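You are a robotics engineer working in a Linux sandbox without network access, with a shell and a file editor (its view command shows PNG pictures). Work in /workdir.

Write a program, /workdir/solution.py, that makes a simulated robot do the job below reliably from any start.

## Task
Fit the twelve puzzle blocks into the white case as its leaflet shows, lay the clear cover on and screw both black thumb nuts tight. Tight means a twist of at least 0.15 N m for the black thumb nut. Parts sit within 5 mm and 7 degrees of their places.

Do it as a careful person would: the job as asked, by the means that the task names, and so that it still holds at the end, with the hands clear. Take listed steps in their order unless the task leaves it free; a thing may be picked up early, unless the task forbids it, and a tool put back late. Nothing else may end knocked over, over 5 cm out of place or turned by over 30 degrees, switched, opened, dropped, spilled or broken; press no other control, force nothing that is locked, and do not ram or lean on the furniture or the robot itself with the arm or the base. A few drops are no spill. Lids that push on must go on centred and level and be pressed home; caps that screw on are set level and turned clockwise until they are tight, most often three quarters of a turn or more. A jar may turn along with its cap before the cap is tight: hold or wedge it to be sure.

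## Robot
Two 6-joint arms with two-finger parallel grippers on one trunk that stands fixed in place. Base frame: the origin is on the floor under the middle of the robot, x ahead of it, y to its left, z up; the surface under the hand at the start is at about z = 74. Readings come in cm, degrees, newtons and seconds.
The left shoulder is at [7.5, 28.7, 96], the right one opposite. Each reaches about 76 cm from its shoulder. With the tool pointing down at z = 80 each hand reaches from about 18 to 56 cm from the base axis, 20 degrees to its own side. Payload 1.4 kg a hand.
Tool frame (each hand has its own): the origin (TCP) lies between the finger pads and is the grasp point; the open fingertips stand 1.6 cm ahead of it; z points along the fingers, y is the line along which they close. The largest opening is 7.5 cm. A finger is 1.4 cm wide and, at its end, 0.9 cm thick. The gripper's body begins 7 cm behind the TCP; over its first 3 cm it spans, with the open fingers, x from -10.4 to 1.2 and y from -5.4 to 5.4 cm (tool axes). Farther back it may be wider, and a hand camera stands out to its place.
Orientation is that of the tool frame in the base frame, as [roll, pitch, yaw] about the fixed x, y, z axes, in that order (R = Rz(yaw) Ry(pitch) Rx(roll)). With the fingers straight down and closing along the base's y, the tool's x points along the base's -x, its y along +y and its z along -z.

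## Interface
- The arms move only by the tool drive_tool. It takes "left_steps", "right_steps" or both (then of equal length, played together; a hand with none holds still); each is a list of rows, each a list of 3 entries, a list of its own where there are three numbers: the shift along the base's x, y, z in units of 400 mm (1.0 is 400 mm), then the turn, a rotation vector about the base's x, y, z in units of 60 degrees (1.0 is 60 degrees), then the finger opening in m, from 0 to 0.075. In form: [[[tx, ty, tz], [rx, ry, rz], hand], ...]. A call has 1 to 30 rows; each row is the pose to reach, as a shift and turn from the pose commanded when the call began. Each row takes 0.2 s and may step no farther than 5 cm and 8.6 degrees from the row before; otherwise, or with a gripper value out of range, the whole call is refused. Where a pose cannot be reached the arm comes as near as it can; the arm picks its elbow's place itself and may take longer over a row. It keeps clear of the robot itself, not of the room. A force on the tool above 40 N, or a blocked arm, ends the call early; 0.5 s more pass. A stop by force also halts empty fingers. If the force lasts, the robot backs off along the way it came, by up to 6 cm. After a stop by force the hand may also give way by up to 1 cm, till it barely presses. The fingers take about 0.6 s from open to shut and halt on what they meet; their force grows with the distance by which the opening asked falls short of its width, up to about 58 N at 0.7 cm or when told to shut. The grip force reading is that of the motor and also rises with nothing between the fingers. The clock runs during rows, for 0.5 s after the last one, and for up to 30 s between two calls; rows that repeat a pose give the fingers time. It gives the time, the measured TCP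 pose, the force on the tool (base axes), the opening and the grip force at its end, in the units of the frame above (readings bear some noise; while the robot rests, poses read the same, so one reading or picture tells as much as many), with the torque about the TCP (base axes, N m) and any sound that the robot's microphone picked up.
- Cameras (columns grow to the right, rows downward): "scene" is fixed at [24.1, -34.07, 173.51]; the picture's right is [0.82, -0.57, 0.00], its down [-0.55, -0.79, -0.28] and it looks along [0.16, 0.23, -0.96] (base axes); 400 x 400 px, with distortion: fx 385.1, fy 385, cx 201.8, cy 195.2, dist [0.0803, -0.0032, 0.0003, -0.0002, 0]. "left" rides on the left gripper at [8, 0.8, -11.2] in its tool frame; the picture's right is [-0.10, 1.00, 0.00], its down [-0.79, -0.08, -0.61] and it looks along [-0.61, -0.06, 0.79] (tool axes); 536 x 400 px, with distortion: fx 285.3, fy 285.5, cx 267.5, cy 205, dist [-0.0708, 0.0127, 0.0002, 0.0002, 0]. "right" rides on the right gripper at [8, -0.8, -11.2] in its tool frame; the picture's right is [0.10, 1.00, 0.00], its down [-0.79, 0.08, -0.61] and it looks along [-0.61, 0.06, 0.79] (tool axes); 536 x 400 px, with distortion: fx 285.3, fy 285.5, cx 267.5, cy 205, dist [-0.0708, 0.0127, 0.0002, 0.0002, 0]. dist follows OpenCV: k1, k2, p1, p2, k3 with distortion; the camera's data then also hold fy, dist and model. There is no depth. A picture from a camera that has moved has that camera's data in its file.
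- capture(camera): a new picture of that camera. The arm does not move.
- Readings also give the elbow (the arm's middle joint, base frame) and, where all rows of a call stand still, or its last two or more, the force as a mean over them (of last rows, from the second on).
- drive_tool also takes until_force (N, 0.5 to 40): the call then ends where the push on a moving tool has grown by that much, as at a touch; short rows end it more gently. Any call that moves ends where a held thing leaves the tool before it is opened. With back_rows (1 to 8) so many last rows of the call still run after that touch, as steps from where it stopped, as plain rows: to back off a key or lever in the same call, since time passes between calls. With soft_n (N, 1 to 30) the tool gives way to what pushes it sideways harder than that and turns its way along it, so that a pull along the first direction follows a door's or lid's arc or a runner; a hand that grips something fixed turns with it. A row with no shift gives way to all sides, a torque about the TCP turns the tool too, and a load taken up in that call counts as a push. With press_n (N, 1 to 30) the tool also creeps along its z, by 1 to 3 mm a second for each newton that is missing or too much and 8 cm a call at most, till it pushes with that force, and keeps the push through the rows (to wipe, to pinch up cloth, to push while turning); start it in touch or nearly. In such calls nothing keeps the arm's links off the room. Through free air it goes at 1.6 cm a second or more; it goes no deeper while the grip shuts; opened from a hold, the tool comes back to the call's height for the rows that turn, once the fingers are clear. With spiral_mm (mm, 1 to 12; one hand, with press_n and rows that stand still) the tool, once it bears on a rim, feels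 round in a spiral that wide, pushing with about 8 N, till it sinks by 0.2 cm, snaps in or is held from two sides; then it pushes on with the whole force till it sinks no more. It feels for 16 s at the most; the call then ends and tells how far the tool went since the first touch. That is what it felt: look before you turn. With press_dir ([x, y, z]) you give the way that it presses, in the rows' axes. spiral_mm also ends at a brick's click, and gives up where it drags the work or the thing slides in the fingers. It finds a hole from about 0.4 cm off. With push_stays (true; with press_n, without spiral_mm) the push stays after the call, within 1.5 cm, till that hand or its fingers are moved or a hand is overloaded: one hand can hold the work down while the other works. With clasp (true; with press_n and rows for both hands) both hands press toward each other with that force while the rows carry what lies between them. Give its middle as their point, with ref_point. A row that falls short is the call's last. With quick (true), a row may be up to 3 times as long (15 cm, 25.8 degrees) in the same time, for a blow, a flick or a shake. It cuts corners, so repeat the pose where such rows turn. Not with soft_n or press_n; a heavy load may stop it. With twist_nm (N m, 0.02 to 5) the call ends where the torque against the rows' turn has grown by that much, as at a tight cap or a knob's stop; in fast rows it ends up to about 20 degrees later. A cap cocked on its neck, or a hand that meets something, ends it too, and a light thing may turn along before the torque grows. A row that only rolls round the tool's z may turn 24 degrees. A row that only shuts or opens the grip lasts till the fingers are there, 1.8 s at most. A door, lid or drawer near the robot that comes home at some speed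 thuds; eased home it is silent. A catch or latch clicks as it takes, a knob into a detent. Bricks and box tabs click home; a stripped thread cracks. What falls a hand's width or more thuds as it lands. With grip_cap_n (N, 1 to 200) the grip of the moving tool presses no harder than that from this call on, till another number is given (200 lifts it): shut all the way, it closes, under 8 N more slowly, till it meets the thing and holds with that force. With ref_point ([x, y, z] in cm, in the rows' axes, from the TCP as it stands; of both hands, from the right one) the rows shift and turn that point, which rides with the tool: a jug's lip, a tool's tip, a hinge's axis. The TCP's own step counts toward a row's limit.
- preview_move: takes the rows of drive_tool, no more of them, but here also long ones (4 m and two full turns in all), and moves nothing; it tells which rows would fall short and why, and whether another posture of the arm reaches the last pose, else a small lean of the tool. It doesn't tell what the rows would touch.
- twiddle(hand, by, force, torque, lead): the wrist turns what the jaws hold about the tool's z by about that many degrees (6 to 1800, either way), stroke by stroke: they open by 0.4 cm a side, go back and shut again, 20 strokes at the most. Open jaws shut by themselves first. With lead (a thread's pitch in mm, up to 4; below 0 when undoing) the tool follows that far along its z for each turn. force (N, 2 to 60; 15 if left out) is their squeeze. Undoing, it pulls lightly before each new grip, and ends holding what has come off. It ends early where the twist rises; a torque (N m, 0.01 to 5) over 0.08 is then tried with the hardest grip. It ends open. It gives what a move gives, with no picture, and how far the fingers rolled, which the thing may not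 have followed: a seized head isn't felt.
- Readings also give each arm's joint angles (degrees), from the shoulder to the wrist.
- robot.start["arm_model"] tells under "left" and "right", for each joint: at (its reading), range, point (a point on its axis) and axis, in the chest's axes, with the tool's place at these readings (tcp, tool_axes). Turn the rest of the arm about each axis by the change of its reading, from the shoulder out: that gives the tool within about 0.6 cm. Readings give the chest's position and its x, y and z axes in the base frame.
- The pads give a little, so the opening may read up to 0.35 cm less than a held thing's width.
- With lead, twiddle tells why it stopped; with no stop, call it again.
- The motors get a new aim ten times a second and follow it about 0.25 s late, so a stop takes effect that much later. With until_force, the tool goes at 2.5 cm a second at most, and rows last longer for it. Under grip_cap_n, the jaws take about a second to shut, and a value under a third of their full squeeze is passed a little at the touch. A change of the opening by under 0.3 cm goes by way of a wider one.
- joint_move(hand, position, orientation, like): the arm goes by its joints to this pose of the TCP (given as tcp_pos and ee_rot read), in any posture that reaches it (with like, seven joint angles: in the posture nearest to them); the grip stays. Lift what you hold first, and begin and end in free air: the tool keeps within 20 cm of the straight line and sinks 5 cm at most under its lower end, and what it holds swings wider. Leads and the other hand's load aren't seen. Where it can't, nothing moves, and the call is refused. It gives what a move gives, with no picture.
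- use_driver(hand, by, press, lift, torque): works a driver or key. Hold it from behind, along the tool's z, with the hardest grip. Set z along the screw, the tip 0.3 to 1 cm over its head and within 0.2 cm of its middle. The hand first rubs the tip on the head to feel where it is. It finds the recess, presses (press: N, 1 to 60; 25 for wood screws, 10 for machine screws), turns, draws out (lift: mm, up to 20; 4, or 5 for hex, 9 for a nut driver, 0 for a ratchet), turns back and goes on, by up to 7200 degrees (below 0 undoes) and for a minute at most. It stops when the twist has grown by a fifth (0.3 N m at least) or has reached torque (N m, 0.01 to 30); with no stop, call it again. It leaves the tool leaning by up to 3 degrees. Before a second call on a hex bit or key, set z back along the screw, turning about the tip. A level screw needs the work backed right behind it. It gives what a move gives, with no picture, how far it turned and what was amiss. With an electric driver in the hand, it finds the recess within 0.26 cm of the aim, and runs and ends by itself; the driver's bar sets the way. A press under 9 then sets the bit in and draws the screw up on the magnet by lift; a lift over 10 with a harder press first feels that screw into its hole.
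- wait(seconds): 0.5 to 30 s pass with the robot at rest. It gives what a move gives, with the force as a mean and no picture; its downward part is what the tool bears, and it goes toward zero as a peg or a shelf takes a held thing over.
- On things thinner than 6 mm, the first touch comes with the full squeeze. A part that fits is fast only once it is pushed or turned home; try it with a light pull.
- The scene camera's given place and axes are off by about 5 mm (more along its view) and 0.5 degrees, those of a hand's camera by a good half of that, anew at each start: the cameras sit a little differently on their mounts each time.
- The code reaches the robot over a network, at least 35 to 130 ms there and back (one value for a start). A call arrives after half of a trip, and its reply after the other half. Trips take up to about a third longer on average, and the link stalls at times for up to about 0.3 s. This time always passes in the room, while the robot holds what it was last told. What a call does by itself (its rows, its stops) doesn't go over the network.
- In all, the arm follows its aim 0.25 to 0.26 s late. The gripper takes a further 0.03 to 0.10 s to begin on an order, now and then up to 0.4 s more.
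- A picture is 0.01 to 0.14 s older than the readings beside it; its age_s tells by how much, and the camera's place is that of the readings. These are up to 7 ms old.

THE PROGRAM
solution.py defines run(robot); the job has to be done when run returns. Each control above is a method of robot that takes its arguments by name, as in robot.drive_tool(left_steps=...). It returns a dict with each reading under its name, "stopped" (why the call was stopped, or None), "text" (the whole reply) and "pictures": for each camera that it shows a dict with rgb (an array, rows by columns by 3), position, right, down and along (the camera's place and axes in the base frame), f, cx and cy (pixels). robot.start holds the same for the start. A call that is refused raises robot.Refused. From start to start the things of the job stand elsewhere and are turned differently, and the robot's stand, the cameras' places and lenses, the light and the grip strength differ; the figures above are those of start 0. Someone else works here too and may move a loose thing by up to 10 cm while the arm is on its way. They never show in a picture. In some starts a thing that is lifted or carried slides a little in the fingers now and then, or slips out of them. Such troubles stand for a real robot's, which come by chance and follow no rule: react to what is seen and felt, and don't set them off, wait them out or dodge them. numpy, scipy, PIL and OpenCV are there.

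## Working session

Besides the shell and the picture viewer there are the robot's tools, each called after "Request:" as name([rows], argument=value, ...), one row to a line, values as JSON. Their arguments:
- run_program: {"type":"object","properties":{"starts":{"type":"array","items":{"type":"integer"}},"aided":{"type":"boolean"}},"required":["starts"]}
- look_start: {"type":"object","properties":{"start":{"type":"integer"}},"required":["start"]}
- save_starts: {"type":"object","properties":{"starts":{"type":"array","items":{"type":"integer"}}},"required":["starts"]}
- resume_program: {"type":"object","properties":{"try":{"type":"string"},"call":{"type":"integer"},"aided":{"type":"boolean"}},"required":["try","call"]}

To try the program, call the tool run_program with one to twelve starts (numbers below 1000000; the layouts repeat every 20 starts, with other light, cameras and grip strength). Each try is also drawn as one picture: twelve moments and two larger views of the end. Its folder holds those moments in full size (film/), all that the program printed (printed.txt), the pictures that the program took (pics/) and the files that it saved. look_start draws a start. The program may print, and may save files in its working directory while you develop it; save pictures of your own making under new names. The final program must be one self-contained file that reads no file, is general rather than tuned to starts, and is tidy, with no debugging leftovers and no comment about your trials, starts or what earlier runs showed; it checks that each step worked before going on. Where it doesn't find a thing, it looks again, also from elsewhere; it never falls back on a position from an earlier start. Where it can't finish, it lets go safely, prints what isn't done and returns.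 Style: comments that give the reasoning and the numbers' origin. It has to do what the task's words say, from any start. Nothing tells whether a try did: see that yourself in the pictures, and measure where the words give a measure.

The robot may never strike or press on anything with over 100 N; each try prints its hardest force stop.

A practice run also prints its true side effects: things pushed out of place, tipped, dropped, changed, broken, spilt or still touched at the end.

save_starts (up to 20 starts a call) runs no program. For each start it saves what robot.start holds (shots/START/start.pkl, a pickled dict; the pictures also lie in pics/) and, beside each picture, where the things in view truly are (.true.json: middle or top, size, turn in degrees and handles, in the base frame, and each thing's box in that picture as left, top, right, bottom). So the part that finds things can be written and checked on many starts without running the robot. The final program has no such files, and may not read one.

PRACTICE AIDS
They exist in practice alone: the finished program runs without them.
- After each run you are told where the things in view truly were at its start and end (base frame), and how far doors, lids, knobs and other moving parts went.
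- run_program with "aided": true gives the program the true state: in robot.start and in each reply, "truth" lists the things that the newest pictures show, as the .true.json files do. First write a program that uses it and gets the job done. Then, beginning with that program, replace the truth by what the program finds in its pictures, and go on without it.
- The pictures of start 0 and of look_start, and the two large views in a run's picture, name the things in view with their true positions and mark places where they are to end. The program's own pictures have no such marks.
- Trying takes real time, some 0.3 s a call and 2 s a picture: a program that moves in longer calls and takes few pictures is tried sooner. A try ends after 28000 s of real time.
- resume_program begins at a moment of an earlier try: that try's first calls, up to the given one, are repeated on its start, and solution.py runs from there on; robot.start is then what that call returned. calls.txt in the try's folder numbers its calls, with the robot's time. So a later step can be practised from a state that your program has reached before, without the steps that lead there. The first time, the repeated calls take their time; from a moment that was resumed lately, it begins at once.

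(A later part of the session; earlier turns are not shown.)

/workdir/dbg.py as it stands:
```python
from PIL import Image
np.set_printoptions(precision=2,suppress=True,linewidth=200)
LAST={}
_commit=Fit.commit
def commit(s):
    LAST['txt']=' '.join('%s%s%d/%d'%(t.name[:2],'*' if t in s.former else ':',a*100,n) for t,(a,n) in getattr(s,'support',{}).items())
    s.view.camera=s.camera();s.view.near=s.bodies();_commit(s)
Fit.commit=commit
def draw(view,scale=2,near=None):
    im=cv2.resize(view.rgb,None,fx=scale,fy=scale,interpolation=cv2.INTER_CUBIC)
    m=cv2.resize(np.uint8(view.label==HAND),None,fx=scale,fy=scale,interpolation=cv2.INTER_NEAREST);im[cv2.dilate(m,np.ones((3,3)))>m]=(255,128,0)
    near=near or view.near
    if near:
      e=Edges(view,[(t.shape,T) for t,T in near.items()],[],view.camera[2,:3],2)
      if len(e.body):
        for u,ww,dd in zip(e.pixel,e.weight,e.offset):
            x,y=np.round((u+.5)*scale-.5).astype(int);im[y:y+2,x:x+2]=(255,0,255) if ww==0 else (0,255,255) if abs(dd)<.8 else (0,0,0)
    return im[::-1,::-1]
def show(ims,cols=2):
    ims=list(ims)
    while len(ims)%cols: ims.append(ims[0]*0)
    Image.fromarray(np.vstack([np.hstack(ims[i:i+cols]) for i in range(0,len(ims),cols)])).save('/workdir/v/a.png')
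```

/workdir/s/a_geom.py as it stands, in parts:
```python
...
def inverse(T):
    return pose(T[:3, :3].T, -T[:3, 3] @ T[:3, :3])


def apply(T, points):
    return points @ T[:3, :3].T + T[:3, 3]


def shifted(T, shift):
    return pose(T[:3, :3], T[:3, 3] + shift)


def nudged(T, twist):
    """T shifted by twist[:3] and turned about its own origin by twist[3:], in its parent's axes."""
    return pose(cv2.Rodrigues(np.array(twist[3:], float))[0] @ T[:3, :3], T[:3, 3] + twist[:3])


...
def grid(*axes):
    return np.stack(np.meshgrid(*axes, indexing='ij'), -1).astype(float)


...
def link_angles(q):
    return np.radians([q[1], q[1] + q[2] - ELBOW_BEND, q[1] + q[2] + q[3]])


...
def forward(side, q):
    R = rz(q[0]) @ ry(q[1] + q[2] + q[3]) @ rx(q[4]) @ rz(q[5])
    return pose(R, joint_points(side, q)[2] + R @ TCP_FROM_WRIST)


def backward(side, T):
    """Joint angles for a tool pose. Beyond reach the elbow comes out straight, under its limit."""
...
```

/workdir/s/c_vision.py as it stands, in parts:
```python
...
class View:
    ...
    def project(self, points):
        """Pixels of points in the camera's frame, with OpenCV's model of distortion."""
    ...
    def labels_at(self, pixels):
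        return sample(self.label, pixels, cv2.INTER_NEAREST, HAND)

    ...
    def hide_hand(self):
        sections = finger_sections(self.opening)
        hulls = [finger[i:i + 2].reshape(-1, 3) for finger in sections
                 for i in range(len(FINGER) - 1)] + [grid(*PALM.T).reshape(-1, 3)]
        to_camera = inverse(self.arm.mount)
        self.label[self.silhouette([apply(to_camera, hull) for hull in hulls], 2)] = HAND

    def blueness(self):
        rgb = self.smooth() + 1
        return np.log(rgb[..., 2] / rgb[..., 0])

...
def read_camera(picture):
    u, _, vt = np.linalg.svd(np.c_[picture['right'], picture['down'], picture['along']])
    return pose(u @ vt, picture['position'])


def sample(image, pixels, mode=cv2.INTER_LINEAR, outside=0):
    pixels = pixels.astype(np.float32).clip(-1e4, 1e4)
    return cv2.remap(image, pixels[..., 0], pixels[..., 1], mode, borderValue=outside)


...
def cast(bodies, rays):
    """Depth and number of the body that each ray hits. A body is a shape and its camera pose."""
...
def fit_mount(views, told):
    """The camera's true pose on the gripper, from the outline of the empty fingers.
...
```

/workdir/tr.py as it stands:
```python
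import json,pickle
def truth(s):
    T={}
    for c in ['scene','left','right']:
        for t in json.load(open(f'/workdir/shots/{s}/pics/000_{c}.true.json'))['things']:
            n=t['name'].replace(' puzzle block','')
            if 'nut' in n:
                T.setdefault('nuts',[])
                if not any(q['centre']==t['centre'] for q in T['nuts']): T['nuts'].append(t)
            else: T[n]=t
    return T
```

```bash
cd /workdir; cp -r s s_bak0; cat > /tmp/head.py <<'EOF'
# ---------------------------------------------------------------------------------------- arms

class Arm:
    """One arm: its readings, what it was last told, and how far the readings are from the truth."""

    # Spread of the errors: each joint's zero, the sag of the links under their weight, the pose of
    # the shoulder and of the gripper, and last what these miss in the present posture.
    SPREAD = np.r_[[3.0] * 6, [0.7] * 4, [0.3] * 3, [0.007] * 3, [0.25] * 3, [0.005] * 3,
                   [0.06] * 3, [0.002] * 3]

    def __init__(self, robot, side):
        self.robot, self.side = robot, side
        self.errors = np.zeros(len(self.SPREAD))
        self.slot = self.bench_blueness = None
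        self.read(robot.start)
        self.q_seen, self.commanded, self.aimed_opening = self.q, self.read_pose, self.opening
        self.mount = self.told_mount = \
            inverse(self.read_pose) @ read_camera(robot.start['pictures'][side])

    def read(self, reply):
        roll, pitch, yaw = reply[self.side + '_ee_rot']
        self.read_pose = pose(rz(yaw) @ ry(pitch) @ rx(roll), reply[self.side + '_tcp_pos'])
        self.q = backward(self.side, self.read_pose)
        self.opening = reply[self.side + '_grip_width']

    def adapt_to(self, views):
        """Finds how the camera sits on the hand, and how the bench looks in its colour cast."""
        self.mount = fit_mount(views, self.told_mount)
        bench = grid(np.arange(33, 53), np.arange(-26, 27), [TABLE])[:, :, 0]
        samples = []
        for view in views:
            view.hide_hand()
            camera = self.true_pose(view.q, self.errors) @ self.mount
            pixels = view.project(apply(inverse(camera), bench))
            samples.append(sample(view.blueness(), pixels)[view.labels_at(pixels) == BENCH])
        # The case, the cover and the leaflet are all bluer than the bench.
        self.bench_blueness = np.percentile(np.concatenate(samples), 30)

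    def true_pose(self, q, errors):
        upper, fore, wrist = np.sin(link_angles(q))
        sag = [0, errors[6] * upper + errors[7] * fore, errors[8] * fore, errors[9] * wrist, 0, 0]
        shoulder = SHOULDERS[self.side]
        T = shifted(forward(self.side, q + errors[:6] + sag), -shoulder)
        T = nudged(pose(np.eye(3), shoulder), errors[10:16]) @ T @ nudged(np.eye(4), errors[16:22])
        return nudged(T, errors[22:])

    @property
    def pose(self):
        return self.true_pose(self.q, self.errors)

    def joints_for(self, T):
        """The joint readings at which the tool is truly at T."""
        q = backward(self.side, T)
        for _ in range(3):
            q = backward(self.side, forward(self.side, q) @ inverse(self.true_pose(q, self.errors)) @ T)
        return q
EOF
python3 - <<'EOF'
a=open('/tmp/head.py').read();b=open('/workdir/s/e_arm.py').read()
open('/workdir/s/e_arm.py','w').write(a+b)
EOF
export OMP_NUM_THREADS=1; (python3 t1.py 0 1 3 5 > /tmp/t1.txt 2>&1 &) ; timeout 550 python3 t4.py; cat /tmp/t1.txt
```

```text
{'I': 180, 'P': 136, 'V': 172, 'Y': 150, 'X': 128, 'L': 172, 'Z': 136, 'F': 106, 'T': 150, 'U': 136, 'N': 128, 'W': 84} 1.8733725547790527
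0 [22. -3.]  I:0.6 P:0.4 V:0.2 Y:1.2 X:3.5 L:-(2.0) Z:1.3 F:0.4 T:0.4 U:0.5 N:0.5 W:0.8 co:0.8 fi:0.0 se:0.0 16s
1 [29.   8.8]  I:0.6 P:0.4 V:0.5 Y:0.1 X:0.4 L:2.0 Z:0.7 F:0.8 T:0.6 U:1.0 N:0.5 W:-(5.3) co:0.2 fi:0.0 se:0.0 19s
2 [31.6  4.4]  I:0.8 P:0.3 V:0.3 Y:0.3 X:1.4 L:-(0.8) Z:0.4 F:0.4 T:0.4 U:2.2 N:0.5 W:0.8 co:0.2 fi:0.0 se:0.0 16s
3 [24.8 -0.8]  I:4.3 P:0.3 V:0.9 Y:0.3 X:0.4 L:NONE Z:0.4 F:1.0 T:0.6 U:0.5 N:0.5 W:0.8 co:0.9 fi:0.0 se:0.0 16s
4 [24.2  1. ]  I:7.4 P:-(0.0) V:0.9 Y:1.2 X:0.7 L:1.6 Z:1.3 F:0.8 T:0.4 U:0.9 N:0.5 W:-(0.3) co:0.8 fi:0.0 se:0.0 12s
5 [25.8  6.2]  I:0.9 P:0.4 V:0.2 Y:0.3 X:0.7 L:1.3 Z:1.3 F:0.4 T:4.8 U:NONE N:0.8 W:1.1 co:0.8 fi:0.0 se:0.0 16s
6 [32. -2.]  I:0.6 P:0.4 V:0.4 Y:0.1 X:0.4 L:0.7 Z:0.4 F:0.8 T:1.2 U:0.5 N:0.5 W:-(0.9) co:0.0 fi:0.0 se:0.0 21s
7 [23.4 -5. ]  I:1.5 P:0.4 V:0.2 Y:0.1 X:0.4 L:0.7 Z:0.4 F:0.4 T:-(1.6) U:0.5 N:2.4 W:2.2 co:0.2 fi:0.0 se:0.0 16s
8 [22.  -1.4]  I:8.8 P:0.3 V:0.8 Y:1.8 X:0.4 L:1.0 Z:0.4 F:0.7 T:2.5 U:0.5 N:1.0 W:0.8 co:0.2 fi:0.0 se:0.0 16s
9 [25.8 -2.2]  I:0.6 P:0.3 V:0.8 Y:0.1 X:0.4 L:NONE Z:0.4 F:2.3 T:0.4 U:0.5 N:0.5 W:0.8 co:0.1 fi:0.0 se:0.0 10s
10 [24.8 -1.2]  I:1.1 P:0.3 V:0.8 Y:0.3 X:0.4 L:0.7 Z:0.4 F:0.4 T:0.6 U:0.5 N:0.5 W:1.1 co:0.2 fi:0.0 se:0.0 11s
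11 [25.6  3. ]  I:NONE P:0.4 V:0.8 Y:0.3 X:0.4 L:NONE Z:0.5 F:0.5 T:0.4 U:0.5 N:-(0.1) W:0.8 co:0.8 fi:0.0 se:0.0 7s
12 [23.8 -1.8]  I:2.5 P:0.4 V:0.2 Y:0.4 X:0.4 L:3.6 Z:0.4 F:-(0.0) T:0.9 U:1.0 N:-(0.3) W:0.8 co:0.9 fi:0.0 se:0.0 7s
13 [22.6 -0.8]  I:0.9 P:0.4 V:NONE Y:1.2 X:0.4 L:-(2.0) Z:0.4 F:1.1 T:0.6 U:-(0.1) N:0.8 W:0.9 co:0.5 fi:0.0 se:0.0 6s
14 [31.2  6.8]  I:0.9 P:0.3 V:0.2 Y:0.6 X:0.4 L:0.9 Z:0.4 F:NONE T:2.7 U:0.7 N:1.1 W:0.8 co:0.4 fi:0.0 se:0.0 8s
15 [21.6 -1.4]  I:NONE P:0.4 V:0.4 Y:1.6 X:0.4 L:NONE Z:0.4 F:-(0.3) T:1.3 U:0.5 N:-(0.1) W:0.8 co:1.6 fi:0.0 se:0.0 8s
16 [32.   3.2]  I:0.9 P:0.3 V:1.1 Y:1.5 X:0.4 L:1.0 Z:0.4 F:0.6 T:0.4 U:2.3 N:0.5 W:0.8 co:0.8 fi:0.0 se:0.0 12s
17 [24.   2.6]  I:0.6 P:0.4 V:0.3 Y:NONE X:2.3 L:1.6 Z:0.4 F:0.7 T:0.4 U:0.5 N:1.4 W:1.1 co:0.6 fi:0.0 se:0.0 7s
18 [32.4  3.6]  I:0.6 P:0.3 V:0.8 Y:0.2 X:0.4 L:1.4 Z:0.4 F:0.4 T:0.4 U:0.5 N:0.5 W:0.8 co:0.2 fi:0.0 se:0.0 10s
19 [24.8  1.2]  I:NONE P:2.7 V:0.7 Y:0.4 X:0.7 L:0.9 Z:1.3 F:0.8 T:0.5 U:0.5 N:0.5 W:0.7 co:0.3 fi:0.0 se:0.0 11s
0 39s 16 13 [-3.06 -1.87 -0.03] [0.23 0.17 0.09]  | r21 fi:58/12
1 52s 16 13 [ -6.79 -10.92  -1.18] [4.97 2.09 0.11] 
3 43s 16 13 [-8.51  3.62  0.94] [3.57 1.92 0.09]  | r5 se:53/13 | r14 I:30/10
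Traceback (most recent call last):
  File "/workdir/t1.py", line 8, in <module>
    W,res=out[s];r=R();r.start=pickle.load(open(f'shots/{s}/start.pkl','rb'))
          ~~~^^^
KeyError: 5
```

View /workdir/start0/pics/000_scene.png

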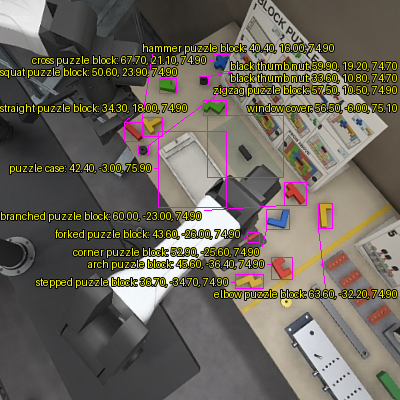

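```bash
cd /workdir; cat mont.py; ls shots/0 shots/0/pics runs runs/006*/ | head -60; cat shots/0/pics/000_scene.true.json | head -c 1800; ls src
```

```text
import sys,glob
from PIL import Image,ImageDraw
def mont(files,out,cols=3,rot=True,scale=1.0):
    w,h=int(536*scale),int(400*scale)
    W=Image.new('RGB',(w*cols,h*((len(files)+cols-1)//cols)))
    for i,n in enumerate(files):
        im=Image.open(n).convert('RGB')
        if rot and 'scene' not in n: im=im.rotate(180)
        im=im.resize((int(im.width*h/im.height),h),Image.LANCZOS)
        ImageDraw.Draw(im).text((4,4),n.split('/')[-1],fill=(255,255,0))
        W.paste(im,((i%cols)*w,(i//cols)*h))
    W.save(out)
if __name__=='__main__':
    mont(sys.argv[3:],'/workdir/v/a.png',int(sys.argv[1]),True,float(sys.argv[2]))
runs:
002_start7
003_start0
004_start0
005_start0
005_start6
005_start9
006_start0
006_start1
006_start10
006_start13
006_start3
006_start6
006_start8
006_start9

runs/006_start0/:
calls.txt
film
film.png
log.pkl
pics
printed.txt
solution.py

runs/006_start1/:
calls.txt
film
film.png
log.pkl
pics
printed.txt
solution.py

runs/006_start10/:
calls.txt
film
film.png
log.pkl
pics
printed.txt
solution.py

runs/006_start13/:
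calls.txt
film
film.png
log.pkl
pics
printed.txt
solution.py

runs/006_start3/:
calls.txt
film
film.png
log.pkl
pics
printed.txt
solution.py
{"time_s": 0.0, "things": [{"name": "puzzle case", "centre": [42.4, -3.0, 75.9], "size": [22.0, 11.1, 3.9], "yaw": -90.0, "tilt": 0, "foot_top_z": [74.0, 77.9], "box": [158, 131, 226, 207]}, {"name": "straight puzzle block", "centre": [34.3, 18.0, 74.9], "size": [1.5, 7.9, 1.8], "yaw": -169.0, "tilt": 0, "foot_top_z": [74.0, 75.8], "box": [124, 122, 143, 141]}, {"name": "squat puzzle block", "centre": [50.6, 23.9, 74.9], "size": [3.1, 4.7, 1.8], "yaw": 44.0, "tilt": 0, "foot_top_z": [74.0, 75.8], "box": [159, 78, 176, 93]}, {"name": "branched puzzle block", "centre": [60.0, -23.0, 74.9], "size": [6.3, 3.1, 1.8], "yaw": -90.0, "tilt": 0, "foot_top_z": [74.0, 75.8], "box": [284, 182, 306, 205]}, {"name": "corner puzzle block", "centre": [52.9, -25.6, 74.9], "size": [4.7, 4.7, 1.8], "yaw": -140.0, "tilt": 0, "foot_top_z": [74.0, 75.8], "box": [266, 209, 289, 229]}, {"name": "elbow puzzle block", "centre": [63.6, -32.2, 74.9], "size": [6.3, 3.1, 1.8], "yaw": 55.0, "tilt": 0, "foot_top_z": [74.0, 75.8], "box": [318, 203, 332, 228]}, {"name": "cross puzzle block", "centre": [67.7, 21.1, 74.9], "size": [4.7, 4.7, 1.8], "yaw": -7.0, "tilt": 0, "foot_top_z": [74.0, 75.8], "box": [213, 54, 229, 71]}, {"name": "forked puzzle block", "centre": [43.6, -26.0, 74.9], "size": [4.7, 4.7, 1.8], "yaw": -97.0, "tilt": 0, "foot_top_z": [74.0, 75.8], "box": [247, 232, 259, 242]}, {"name": "zigzag puzzle block", "centre": [57.5, 10.5, 74.9], "size": [4.7, 4.7, 1.8], "yaw": 19.0, "tilt": 0, "foot_top_z": [74.0, 75.8], "box": [203, 100, 226, 115]}, {"name": "arch puzzle block", "centre": [45.6, -36.4, 74.9], "size": [3.1, 4.7, 1.8], "yaw": 175.0, "tilt": 0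, "foot_top_z": [74.0, 75.8], "box": [271, 257, 292, 279]}, {"name": "hammer puzzle block", "centre": [40.4, 16.0, 74.9], "size": [4.7, 4.7, exp1.py
exp2.py
exp_base.py
kin.py
vis0.py
```

View /workdir/runs/006_start0/film.png

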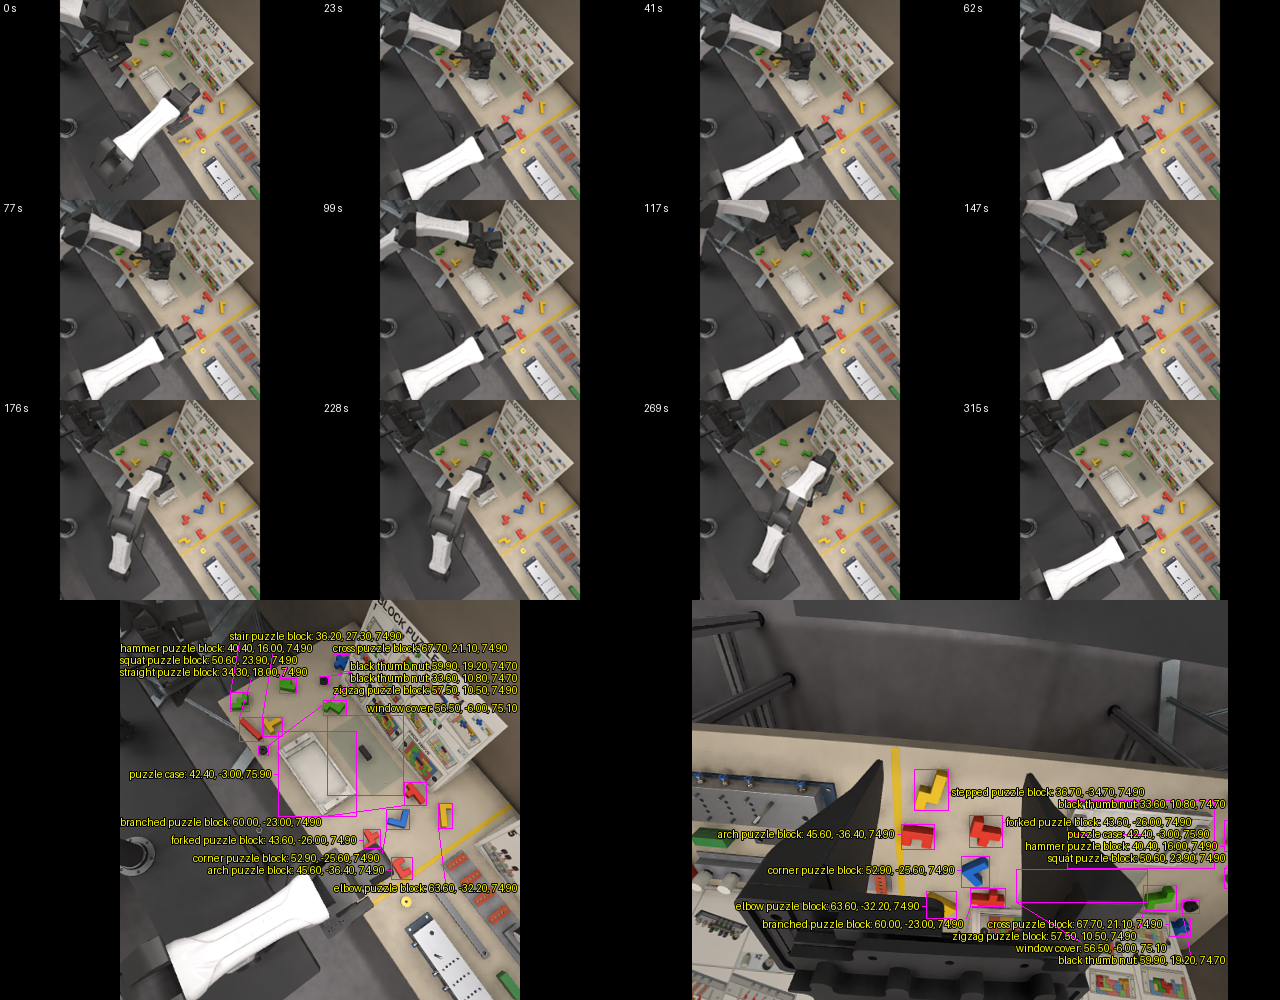

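```bash
cd /workdir; cat runs/006_start0/solution.py | tail -70; cat runs/006_start0/calls.txt | head -20; python3 - <<'EOF'
import pickle
r=pickle.load(open('shots/0/start.pkl','rb'))
print(r.keys()); print(r['text'][:1500])
EOF
```

```text
    return q is not None and np.all(q>LO+m) and np.all(q<HI-m) and q[2]>25
def readq(o,side):
    j=o[side+'_joint angles'];m=1 if side=='right' else -1
    return np.array([m*j[0],j[1],j[3],j[4],m*(j[5]-90),m*j[6]])
def readT(o,side): return pose(rpy(o[side+'_ee_rot']),o[side+'_tcp_pos'])
import pickle,time
LOG=[]
class Arm:
    def __init__(s,robot,side):
        s.r=robot;s.side=side;s.T=readT(robot.start,side);s.g=0.075;s.o=robot.start
    def rows(s,Ts):
        return [[list((T[:3,3]-s.T[:3,3])/40),list(Rot.from_matrix(T[:3,:3]@s.T[:3,:3].T).as_rotvec(degrees=True)/60),s.g] for T in Ts]
    def send(s,Ts,tag='',**kw):
        t=time.time()
        o=s.r.drive_tool(**{s.side+'_steps':s.rows(Ts)},**kw);s.T=Ts[-1];s.o=o
        LOG.append(dict(kind='move',side=s.side,cmd=s.T,tag=tag,real=time.time()-t,o={k:v for k,v in o.items() if k!='truth'}))
        if o['stopped'] or 'out of reach' in o['text']:
            print('STOP',tag,o['text']);s.T=readT(o,s.side)
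        return o
    def go(s,T,g=None,hold=0,tag='',**kw):
        if g is not None: s.g=g
        q0,q1=ik(s.side,s.T),ik(s.side,T)
        n=1
        while True:
            Ts=[s.T]+[fk(s.side,q0+(q1-q0)*k/n) for k in range(1,n+1)]
            if all(np.linalg.norm(a[:3,3]-b[:3,3])<4 and Rot.from_matrix(a[:3,:3]@b[:3,:3].T).magnitude()<0.14 for a,b in zip(Ts,Ts[1:])): break
            n+=1
        Ts=Ts[1:]+[T]*hold
        while Ts:
            o=s.send(Ts[:20],tag,**kw);Ts=Ts[20:]
        return o
    def cap(s,tag=''):
        t=time.time();o=s.r.capture(camera=s.side)
        LOG.append(dict(kind='pic',side=s.side,cmd=s.T,tag=tag,pic=o['pictures'][s.side],o={k:v for k,v in s.o.items() if k not in('truth','pictures')},truth=o.get('truth'),real=time.time()-t))
        return o['pictures'][s.side]
def save(): pickle.dump(LOG,open('log.pkl','wb'))
def run(robot):
    t0=time.time()
    tr={t['name']:t for t in robot.start['truth']}
    c=np.array(tr['puzzle case']['centre']);c[2]=74
    A={s:Arm(robot,s) for s in('left','right')}
    park={'left':pose(DOWN,[22,24,96]),'right':pose(DOWN,[22,-32,96])}
    rng=np.random.default_rng(int(c[0]*10))
    for s in A: A[s].go(park[s])
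    for s,m in(('left',1),('right',-1)):
        a=A[s];n=0
        while n<22:
            p=c+([rng.uniform(-4,6),m*rng.uniform(-6,10),rng.uniform(6.5,10)] if n<12 else [rng.uniform(-3,16),m*rng.uniform(14,24),rng.uniform(6,16)])
            az=np.degrees(np.arctan2(*(p-BASE[s])[1::-1]))
            T=pose(Rz(az+rng.uniform(-100,100))@Ry(-rng.uniform(-5,25))@DOWN,p)
            if not ok(s,T): continue
            up=pose(T[:3,:3],p+[0,0,3])
            if not ok(s,up): continue
            a.go(up);a.go(T,hold=1,g=rng.choice([0.075,0.03,0.015]));a.cap('v');n+=1
            if n==3:
                q=ik(s,T);d=np.sign(ik(s,T)-ik(s,up));
                for k in range(8):
                    off=rng.uniform(-1,1,6)*1.5
                    Ts=[fk(s,q-d*1.5+off),fk(s,q-d*1.5),fk(s,q-d*1.5),fk(s,q-d*1.5)]+[fk(s,q-d*1.5*f) for f in(.8,.6,.4,.25,.1,0)]
                    a.send(Ts,'rep')
                a.cap('rep')
                for k in range(8):
                    off=rng.uniform(-1,1,6)*1.5
                    Ts=[fk(s,q+off)]*2
                    for amp in(1.1,-1,.9,-.8,.7,-.6,.5,-.4,.3,-.2): Ts+=[fk(s,q+amp*np.array([.45,1,1,1,.8,.8]))]*2
                    a.send(Ts+[T],'dither')
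                a.cap('dither')
            a.go(up)
        a.go(park[s])
    save();print('real',time.time()-t0, t0)
1 1.6 s drive_tool
2 2.9 s drive_tool
3 5.3 s drive_tool
4 6.2 s drive_tool
5 6.2 s capture
6 7.0 s drive_tool
7 10.8 s drive_tool
8 11.7 s drive_tool
9 11.7 s capture
10 12.6 s drive_tool
11 14.7 s drive_tool
12 15.7 s drive_tool
13 15.7 s capture
14 18.3 s drive_tool
15 20.8 s drive_tool
16 23.4 s drive_tool
17 25.9 s drive_tool
18 28.4 s drive_tool
19 31.0 s drive_tool
20 33.5 s drive_tool
dict_keys(['stopped', 'text', 'time', 'left_tcp_pos', 'left_ee_rot', 'left_ft_force', 'left_moment', 'left_grip_width', 'left_grip_force', 'left_joint angles', 'left_elbow', 'right_tcp_pos', 'right_ee_rot', 'right_ft_force', 'right_moment', 'right_grip_width', 'right_grip_force', 'right_joint angles', 'right_elbow', 'chest position', 'chest axes', 'pictures', 'arm_model'])
time: 0.0
left_tcp_pos: [25.77, 8.88, 101.71]
left_ee_rot: [-179.7, -0.1, 179.8]
left_ft_force: [0.1, -0.1, 1.1]
left_moment: [0.01, 0.01, -0.01]
left_grip_width: 7.5
left_grip_force: 0.1
left_joint angles: [41.0, 11.1, 0.0, 83.9, 84.8, 89.7, 40.8]
left_elbow: [11.4, 25.4, 121.97]
right_tcp_pos: [31.3, -23.95, 95.74]
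right_ee_rot: [179.6, 0.1, -179.9]
right_ft_force: [0.1, -0.2, 0.5]
right_moment: [0.01, -0.05, 0.02]
right_grip_width: 7.52
right_grip_force: 0.0
right_joint angles: [11.4, 6.8, 0.0, 102.5, 70.5, 89.7, 11.2]
right_elbow: [10.89, -28.98, 122.27]
chest position: [0.0, 0.01, 96.0]
chest axes: [[1.0, 0.0, 0.0], [0.0, 1.0, 0.0], [0.0, 0.0, 1.0]]
```

```bash
cd /workdir; cat > t5.py <<'EOF'
import sys,pickle,time
for f in 'a_geom'.split(): exec(compile(open(f's/{f}.py').read(),f,'exec'))
np.set_printoptions(precision=2,suppress=True,linewidth=200)
def rp(o,side):
    r,p,y=o[side+'_ee_rot'];return pose(rz(y)@ry(p)@rx(r),o[side+'_tcp_pos'])
for s in 0,1,3,6,8,9:
    L=pickle.load(open(f'runs/006_start{s}/log.pkl','rb'))
    for side in 'left','right':
        M=[e for e in L if e['kind']=='move' and e['side']==side]
        A=np.array([backward(side,e['cmd']) for e in M]);Q=np.array([backward(side,rp(e['o'],side)) for e in M])
        ok=np.array([e['tag']=='' for e in M])[1:];D=np.diff(A,axis=0)[ok];lag=(A-Q)[1:][ok];Qk=Q[1:][ok]
        out=[]
        for j in range(6):
            k=np.abs(D[:,j])>1.5
            S=np.sin([link_angles(q) for q in Qk[k]])
            X=np.c_[np.sign(D[k,j]),np.ones(k.sum())]
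            c=np.linalg.lstsq(X,lag[k,j],rcond=None)[0];r0=(lag[k,j]-X@c).std()
            X=np.c_[X,S];c2=np.linalg.lstsq(X,lag[k,j],rcond=None)[0];r1=(lag[k,j]-X@c2).std()
            out.append('b%.2f o%+.2f r%.2f/%.2f'%(c[0],c[1],r0,r1))
        print(s,side[0],' | '.join(out))
e=[e for e in L if e['kind']=='move'][10];print(e['o']['text'])
F=np.array([e['o']['left_ft_force'] for e in L if e['kind']=='move' and e['side']=='left']);print(F[:30])
EOF
python3 t5.py
```

```text
0 l b0.15 o+0.02 r0.16/0.13 | b0.40 o+0.01 r0.32/0.30 | b0.30 o-0.16 r0.60/0.59 | b0.24 o+0.05 r0.35/0.35 | b0.16 o-0.03 r0.16/0.14 | b0.30 o-0.01 r0.19/0.15
0 r b0.08 o-0.02 r0.09/0.09 | b0.38 o-0.06 r0.23/0.22 | b0.34 o-0.05 r0.37/0.36 | b0.25 o+0.00 r0.30/0.30 | b0.25 o-0.00 r0.12/0.10 | b0.34 o+0.04 r0.15/0.14
1 l b0.15 o+0.03 r0.10/0.10 | b0.44 o-0.11 r0.25/0.24 | b0.45 o-0.06 r0.65/0.65 | b0.29 o+0.04 r0.40/0.40 | b0.24 o-0.00 r0.15/0.14 | b0.33 o+0.07 r0.20/0.19
1 r b0.15 o+0.01 r0.09/0.07 | b0.33 o-0.03 r0.23/0.20 | b0.27 o-0.06 r0.38/0.35 | b0.21 o-0.02 r0.29/0.27 | b0.31 o-0.01 r0.13/0.11 | b0.39 o-0.05 r0.14/0.13
3 l b0.17 o+0.02 r0.12/0.12 | b0.40 o+0.03 r0.19/0.18 | b0.33 o-0.25 r0.32/0.30 | b0.23 o+0.17 r0.24/0.22 | b0.22 o-0.02 r0.14/0.13 | b0.33 o+0.02 r0.19/0.16
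3 r b0.19 o+0.05 r0.08/0.07 | b0.43 o+0.01 r0.15/0.13 | b0.36 o-0.14 r0.38/0.37 | b0.26 o+0.05 r0.28/0.27 | b0.21 o+0.04 r0.14/0.13 | b0.32 o-0.05 r0.14/0.14
6 l b0.16 o+0.02 r0.09/0.08 | b0.45 o-0.13 r0.29/0.27 | b0.37 o+0.09 r0.49/0.47 | b0.28 o-0.03 r0.31/0.30 | b0.27 o-0.01 r0.10/0.10 | b0.29 o-0.04 r0.14/0.13
6 r b0.21 o-0.01 r0.18/0.18 | b0.32 o+0.03 r0.26/0.26 | b0.27 o-0.08 r0.33/0.33 | b0.26 o-0.03 r0.27/0.26 | b0.26 o-0.01 r0.13/0.13 | b0.34 o-0.03 r0.22/0.20
8 l b0.16 o-0.06 r0.16/0.14 | b0.37 o-0.00 r0.23/0.23 | b0.32 o-0.05 r0.39/0.38 | b0.29 o+0.03 r0.27/0.27 | b0.22 o+0.00 r0.14/0.13 | b0.30 o-0.02 r0.16/0.16
8 r b0.19 o+0.03 r0.05/0.05 | b0.49 o-0.01 r0.36/0.35 | b0.40 o-0.09 r0.56/0.55 | b0.26 o+0.02 r0.34/0.34 | b0.28 o+0.05 r0.14/0.13 | b0.30 o+0.05 r0.14/0.13
9 l b0.15 o-0.04 r0.16/0.15 | b0.34 o-0.08 r0.24/0.23 | b0.27 o+0.02 r0.33/0.31 | b0.22 o-0.01 r0.24/0.23 | b0.25 o-0.02 r0.13/0.12 | b0.35 o-0.01 r0.20/0.20
9 r b0.20 o+0.05 r0.15/0.13 | b0.33 o-0.08 r0.20/0.17 | b0.26 o+0.03 r0.28/0.24 | b0.24 o-0.01 r0.25/0.23 | b0.23 o-0.02 r0.12/0.11 | b0.31 o+0.12 r0.15/0.13
time: 16.5
left_tcp_pos: [36.14, 0.16, 81.3]
left_ee_rot: [179.7, 0.7, 137.7]
left_ft_force: [0.2, 0.3, -0.8]
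left_moment: [0.01, 0.01, -0.03]
left_grip_width: 7.46
left_grip_force: 0.1
left_joint angles: [44.6, 50.7, 0.0, 70.1, 58.6, 90.3, 2.3]
left_elbow: [21.91, 14.3, 112.72]
right_tcp_pos: [22.37, -32.12, 96.04]
right_ee_rot: [-179.8, 0.1, -180.0]
right_ft_force: [-0.3, 0.7, 0.0]
right_moment: [0.03, 0.0, -0.02]
right_grip_width: 7.49
right_grip_force: 0.0
right_joint angles: [-5.7, -13.9, 0.0, 121.2, 72.6, 90.1, -5.7]
right_elbow: [1.66, -29.6, 121.54]
left joints allow a turn about the tool's z of: [120.0, -120.0]
chest position: [0.0, 0.01, 96.0]
chest axes: [[1.0, 0.0, 0.0], [0.0, 1.0, 0.0], [0.0, 0.0, 1.0]]
[[ 1.5  0.   1. ]
 [ 0.1 -1.5 -0.2]
 [ 1.4  0.   0.6]
 [ 0.3  0.9 -1.4]
 [-2.3  2.5  0.3]
 [ 1.5 -3.5 -0.2]
 [-0.5  0.8 -0.7]
 [ 1.1 -2.2 -0.5]
 [-0.1  0.2 -1. ]
 [ 0.2  0.3 -0.8]
 [ 0.8  0.7  0.3]
 [ 1.6 -1.  -0.4]
 [-0.8  0.2 -0.5]
 [-1.2  0.3 -0.9]
 [-1.5  1.3  0.1]
 [-0.2 -1.4  0.7]
 [ 0.4 -0.5 -0.4]
 [ 0.4 -0.4  0.2]
 [-0.3  1.2 -0.6]
 [ 0.   0.1 -0.3]
 [ 1.  -1.9 -0.7]
 [-0.1  0.1 -1. ]
 [-0.8  0.6 -1. ]
 [-0.2  0.2  0. ]
 [-2.2  1.5  0.4]
 [ 0.2  0.2 -1. ]
 [ 0.9 -1.  -0.3]
 [-0.2  0.1  0.7]
 [-0.4  0.2 -0.7]
 [ 1.6 -0.2 -0.6]]
```

```bash
cd /workdir; df -h /workdir | tail -1; du -sh runs; ls runs/006_start0/pics | head -5; cat runs/006_start0/pics/$(ls runs/006_start0/pics | grep json | head -1) | head -c 900; echo; python3 - <<'EOF'
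import pickle
L=pickle.load(open('runs/006_start0/log.pkl','rb'))
e=[e for e in L if e['kind']=='pic'][0];print({k:(v if k!='rgb' else v.shape) for k,v in e['pic'].items()})
EOF
python3 - <<'EOF'
import sys;sys.path.insert(0,'/workdir')
from tr import truth
import numpy as np
for s in range(20):
    T=truth(s);c=np.array(T['puzzle case']['centre'])
    P=np.array([t['centre'] for n,t in T.items() if n!='nuts']+[t['centre'] for t in T['nuts']])
    print(s,c[:2],T['puzzle case']['yaw'],np.round(np.array(T['window cover']['centre'])-c,1)[:2],T['window cover']['yaw'],'x',P[:,0].min(),P[:,0].max(),'y',P[:,1].min(),P[:,1].max(),[t['centre'][:2] for t in T['nuts']])
EOF
```

```text
/dev/vda        252G  2.6G   79G   4% /
474M	runs
000_left.json
000_left.png
000_right.json
000_right.png
000_scene.json
{"position": [17.81, 9.71, 112.95], "right": [0.1005, 0.9949, -0.0049], "down": [0.7876, -0.0765, 0.6113], "along": [0.6079, -0.0654, -0.7914], "f": 285.3, "cx": 267.5, "cy": 205.0, "fy": 285.5, "dist": [-0.0708, 0.0127, 0.0002, 0.0002, 0], "model": "radial", "age_s": 0.032}
{'position': array([30.98,  1.97, 91.15]), 'right': array([-0.2022,  0.9791,  0.0175]), 'down': array([0.6197, 0.1141, 0.7765]), 'along': array([ 0.7584,  0.1679, -0.6299]), 'f': 285.3, 'cx': 267.5, 'cy': 205.0, 'fy': 285.5, 'dist': array([-0.0708,  0.0127,  0.0002,  0.0002,  0.    ]), 'model': 'radial', 'age_s': 0.014, 'rgb': (400, 536, 3)}
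0 [42.4 -3. ] -90.0 [14.1 -3. ] -90.0 x 33.6 67.7 y -36.4 27.3 [[33.6, 10.8], [59.9, 19.2]]
1 [38.  -4.9] -86.0 [13.5 -1.1] -90.0 x 30.2 68.2 y -35.8 27.1 [[30.2, 12.0], [32.0, 27.1]]
2 [34.9  4.5] -91.0 [15.8  1.3] -84.0 x 29.4 63.0 y -26.0 36.8 [[55.3, 26.4], [29.4, 21.9]]
3 [40.   3.8] -88.0 [14.5 -3.7] -81.0 x 31.4 70.4 y -26.7 36.6 [[39.7, 30.9], [41.0, 36.6]]
4 [41.6 -6.9] -88.0 [13.6  1.7] -92.0 x 36.9 71.9 y -35.3 26.7 [[64.1, 26.4], [60.6, 20.9]]
5 [ 36.9 -13. ] -91.0 [19.6  7. ] -90.0 x 35.0 69.8 y -38.0 25.8 [[37.5, 1.2], [35.0, 20.6]]
6 [ 29.5 -11.2] -89.0 [14.   0.4] -94.0 x 25.0 58.9 y -42.5 23.3 [[34.3, 6.1], [52.7, 15.6]]
7 [36.6 -2.3] 83.0 [14.1 -3.4] -92.0 x 29.4 66.4 y -36.9 30.5 [[33.3, 12.9], [40.2, 18.6]]
8 [37.6  9.6] -83.0 [13.9 -0.6] -90.0 x 27.8 68.0 y -24.3 41.8 [[57.3, 35.1], [27.8, 15.2]]
9 [30.6 -0.4] -94.0 [15.3 -1.5] -87.0 x 23.6 61.4 y -30.3 30.0 [[35.1, 17.0], [49.7, 22.4]]
10 [35.2  3.7] -81.0 [16.3  0.3] -90.0 x 30.1 66.2 y -29.3 36.7 [[43.7, 35.2], [66.2, 36.7]]
11 [38.6 -0.8] -89.0 [15.   1.3] -82.0 x 36.5 75.2 y -30.9 33.5 [[56.6, 26.1], [43.9, 33.5]]
12 [41.5  4. ] -90.0 [15.8  1.4] -90.0 x 33.9 66.7 y -27.9 37.3 [[57.7, 22.9], [60.6, 28.6]]
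13 [41.5  9. ] -90.0 [15.   1.8] -89.0 x 37.9 70.7 y -22.4 41.6 [[37.9, 27.4], [67.5, 35.7]]
14 [37.2  4.5] -86.0 [15.4  0.5] -90.0 x 30.8 62.2 y -27.3 36.4 [[30.8, 20.9], [55.4, 26.2]]
15 [42.9  4.6] -85.0 [14.7 -1.5] -90.0 x 32.1 72.5 y -26.4 37.0 [[32.1, 4.3], [34.6, 21.1]]
16 [40.   5.3] -91.0 [15.6 -2.5] -93.0 x 34.7 70.6 y -24.6 35.5 [[70.6, 30.8], [39.5, 34.2]]
17 [40.6  6.6] -88.0 [15.4  2.6] -90.0 x 33.7 68.9 y -19.7 41.4 [[34.2, 21.4], [33.7, 34.8]]
18 [34.1 -0.5] -94.0 [14.9 -0.3] -91.0 x 27.7 60.1 y -31.2 30.6 [[35.9, 23.7], [60.1, 28.9]]
19 [ 39.9 -11.1] -87.0 [16.4  0. ] 91.0 x 34.1 69.2 y -44.4 16.7 [[59.0, 5.3], [53.7, 6.9]]
```

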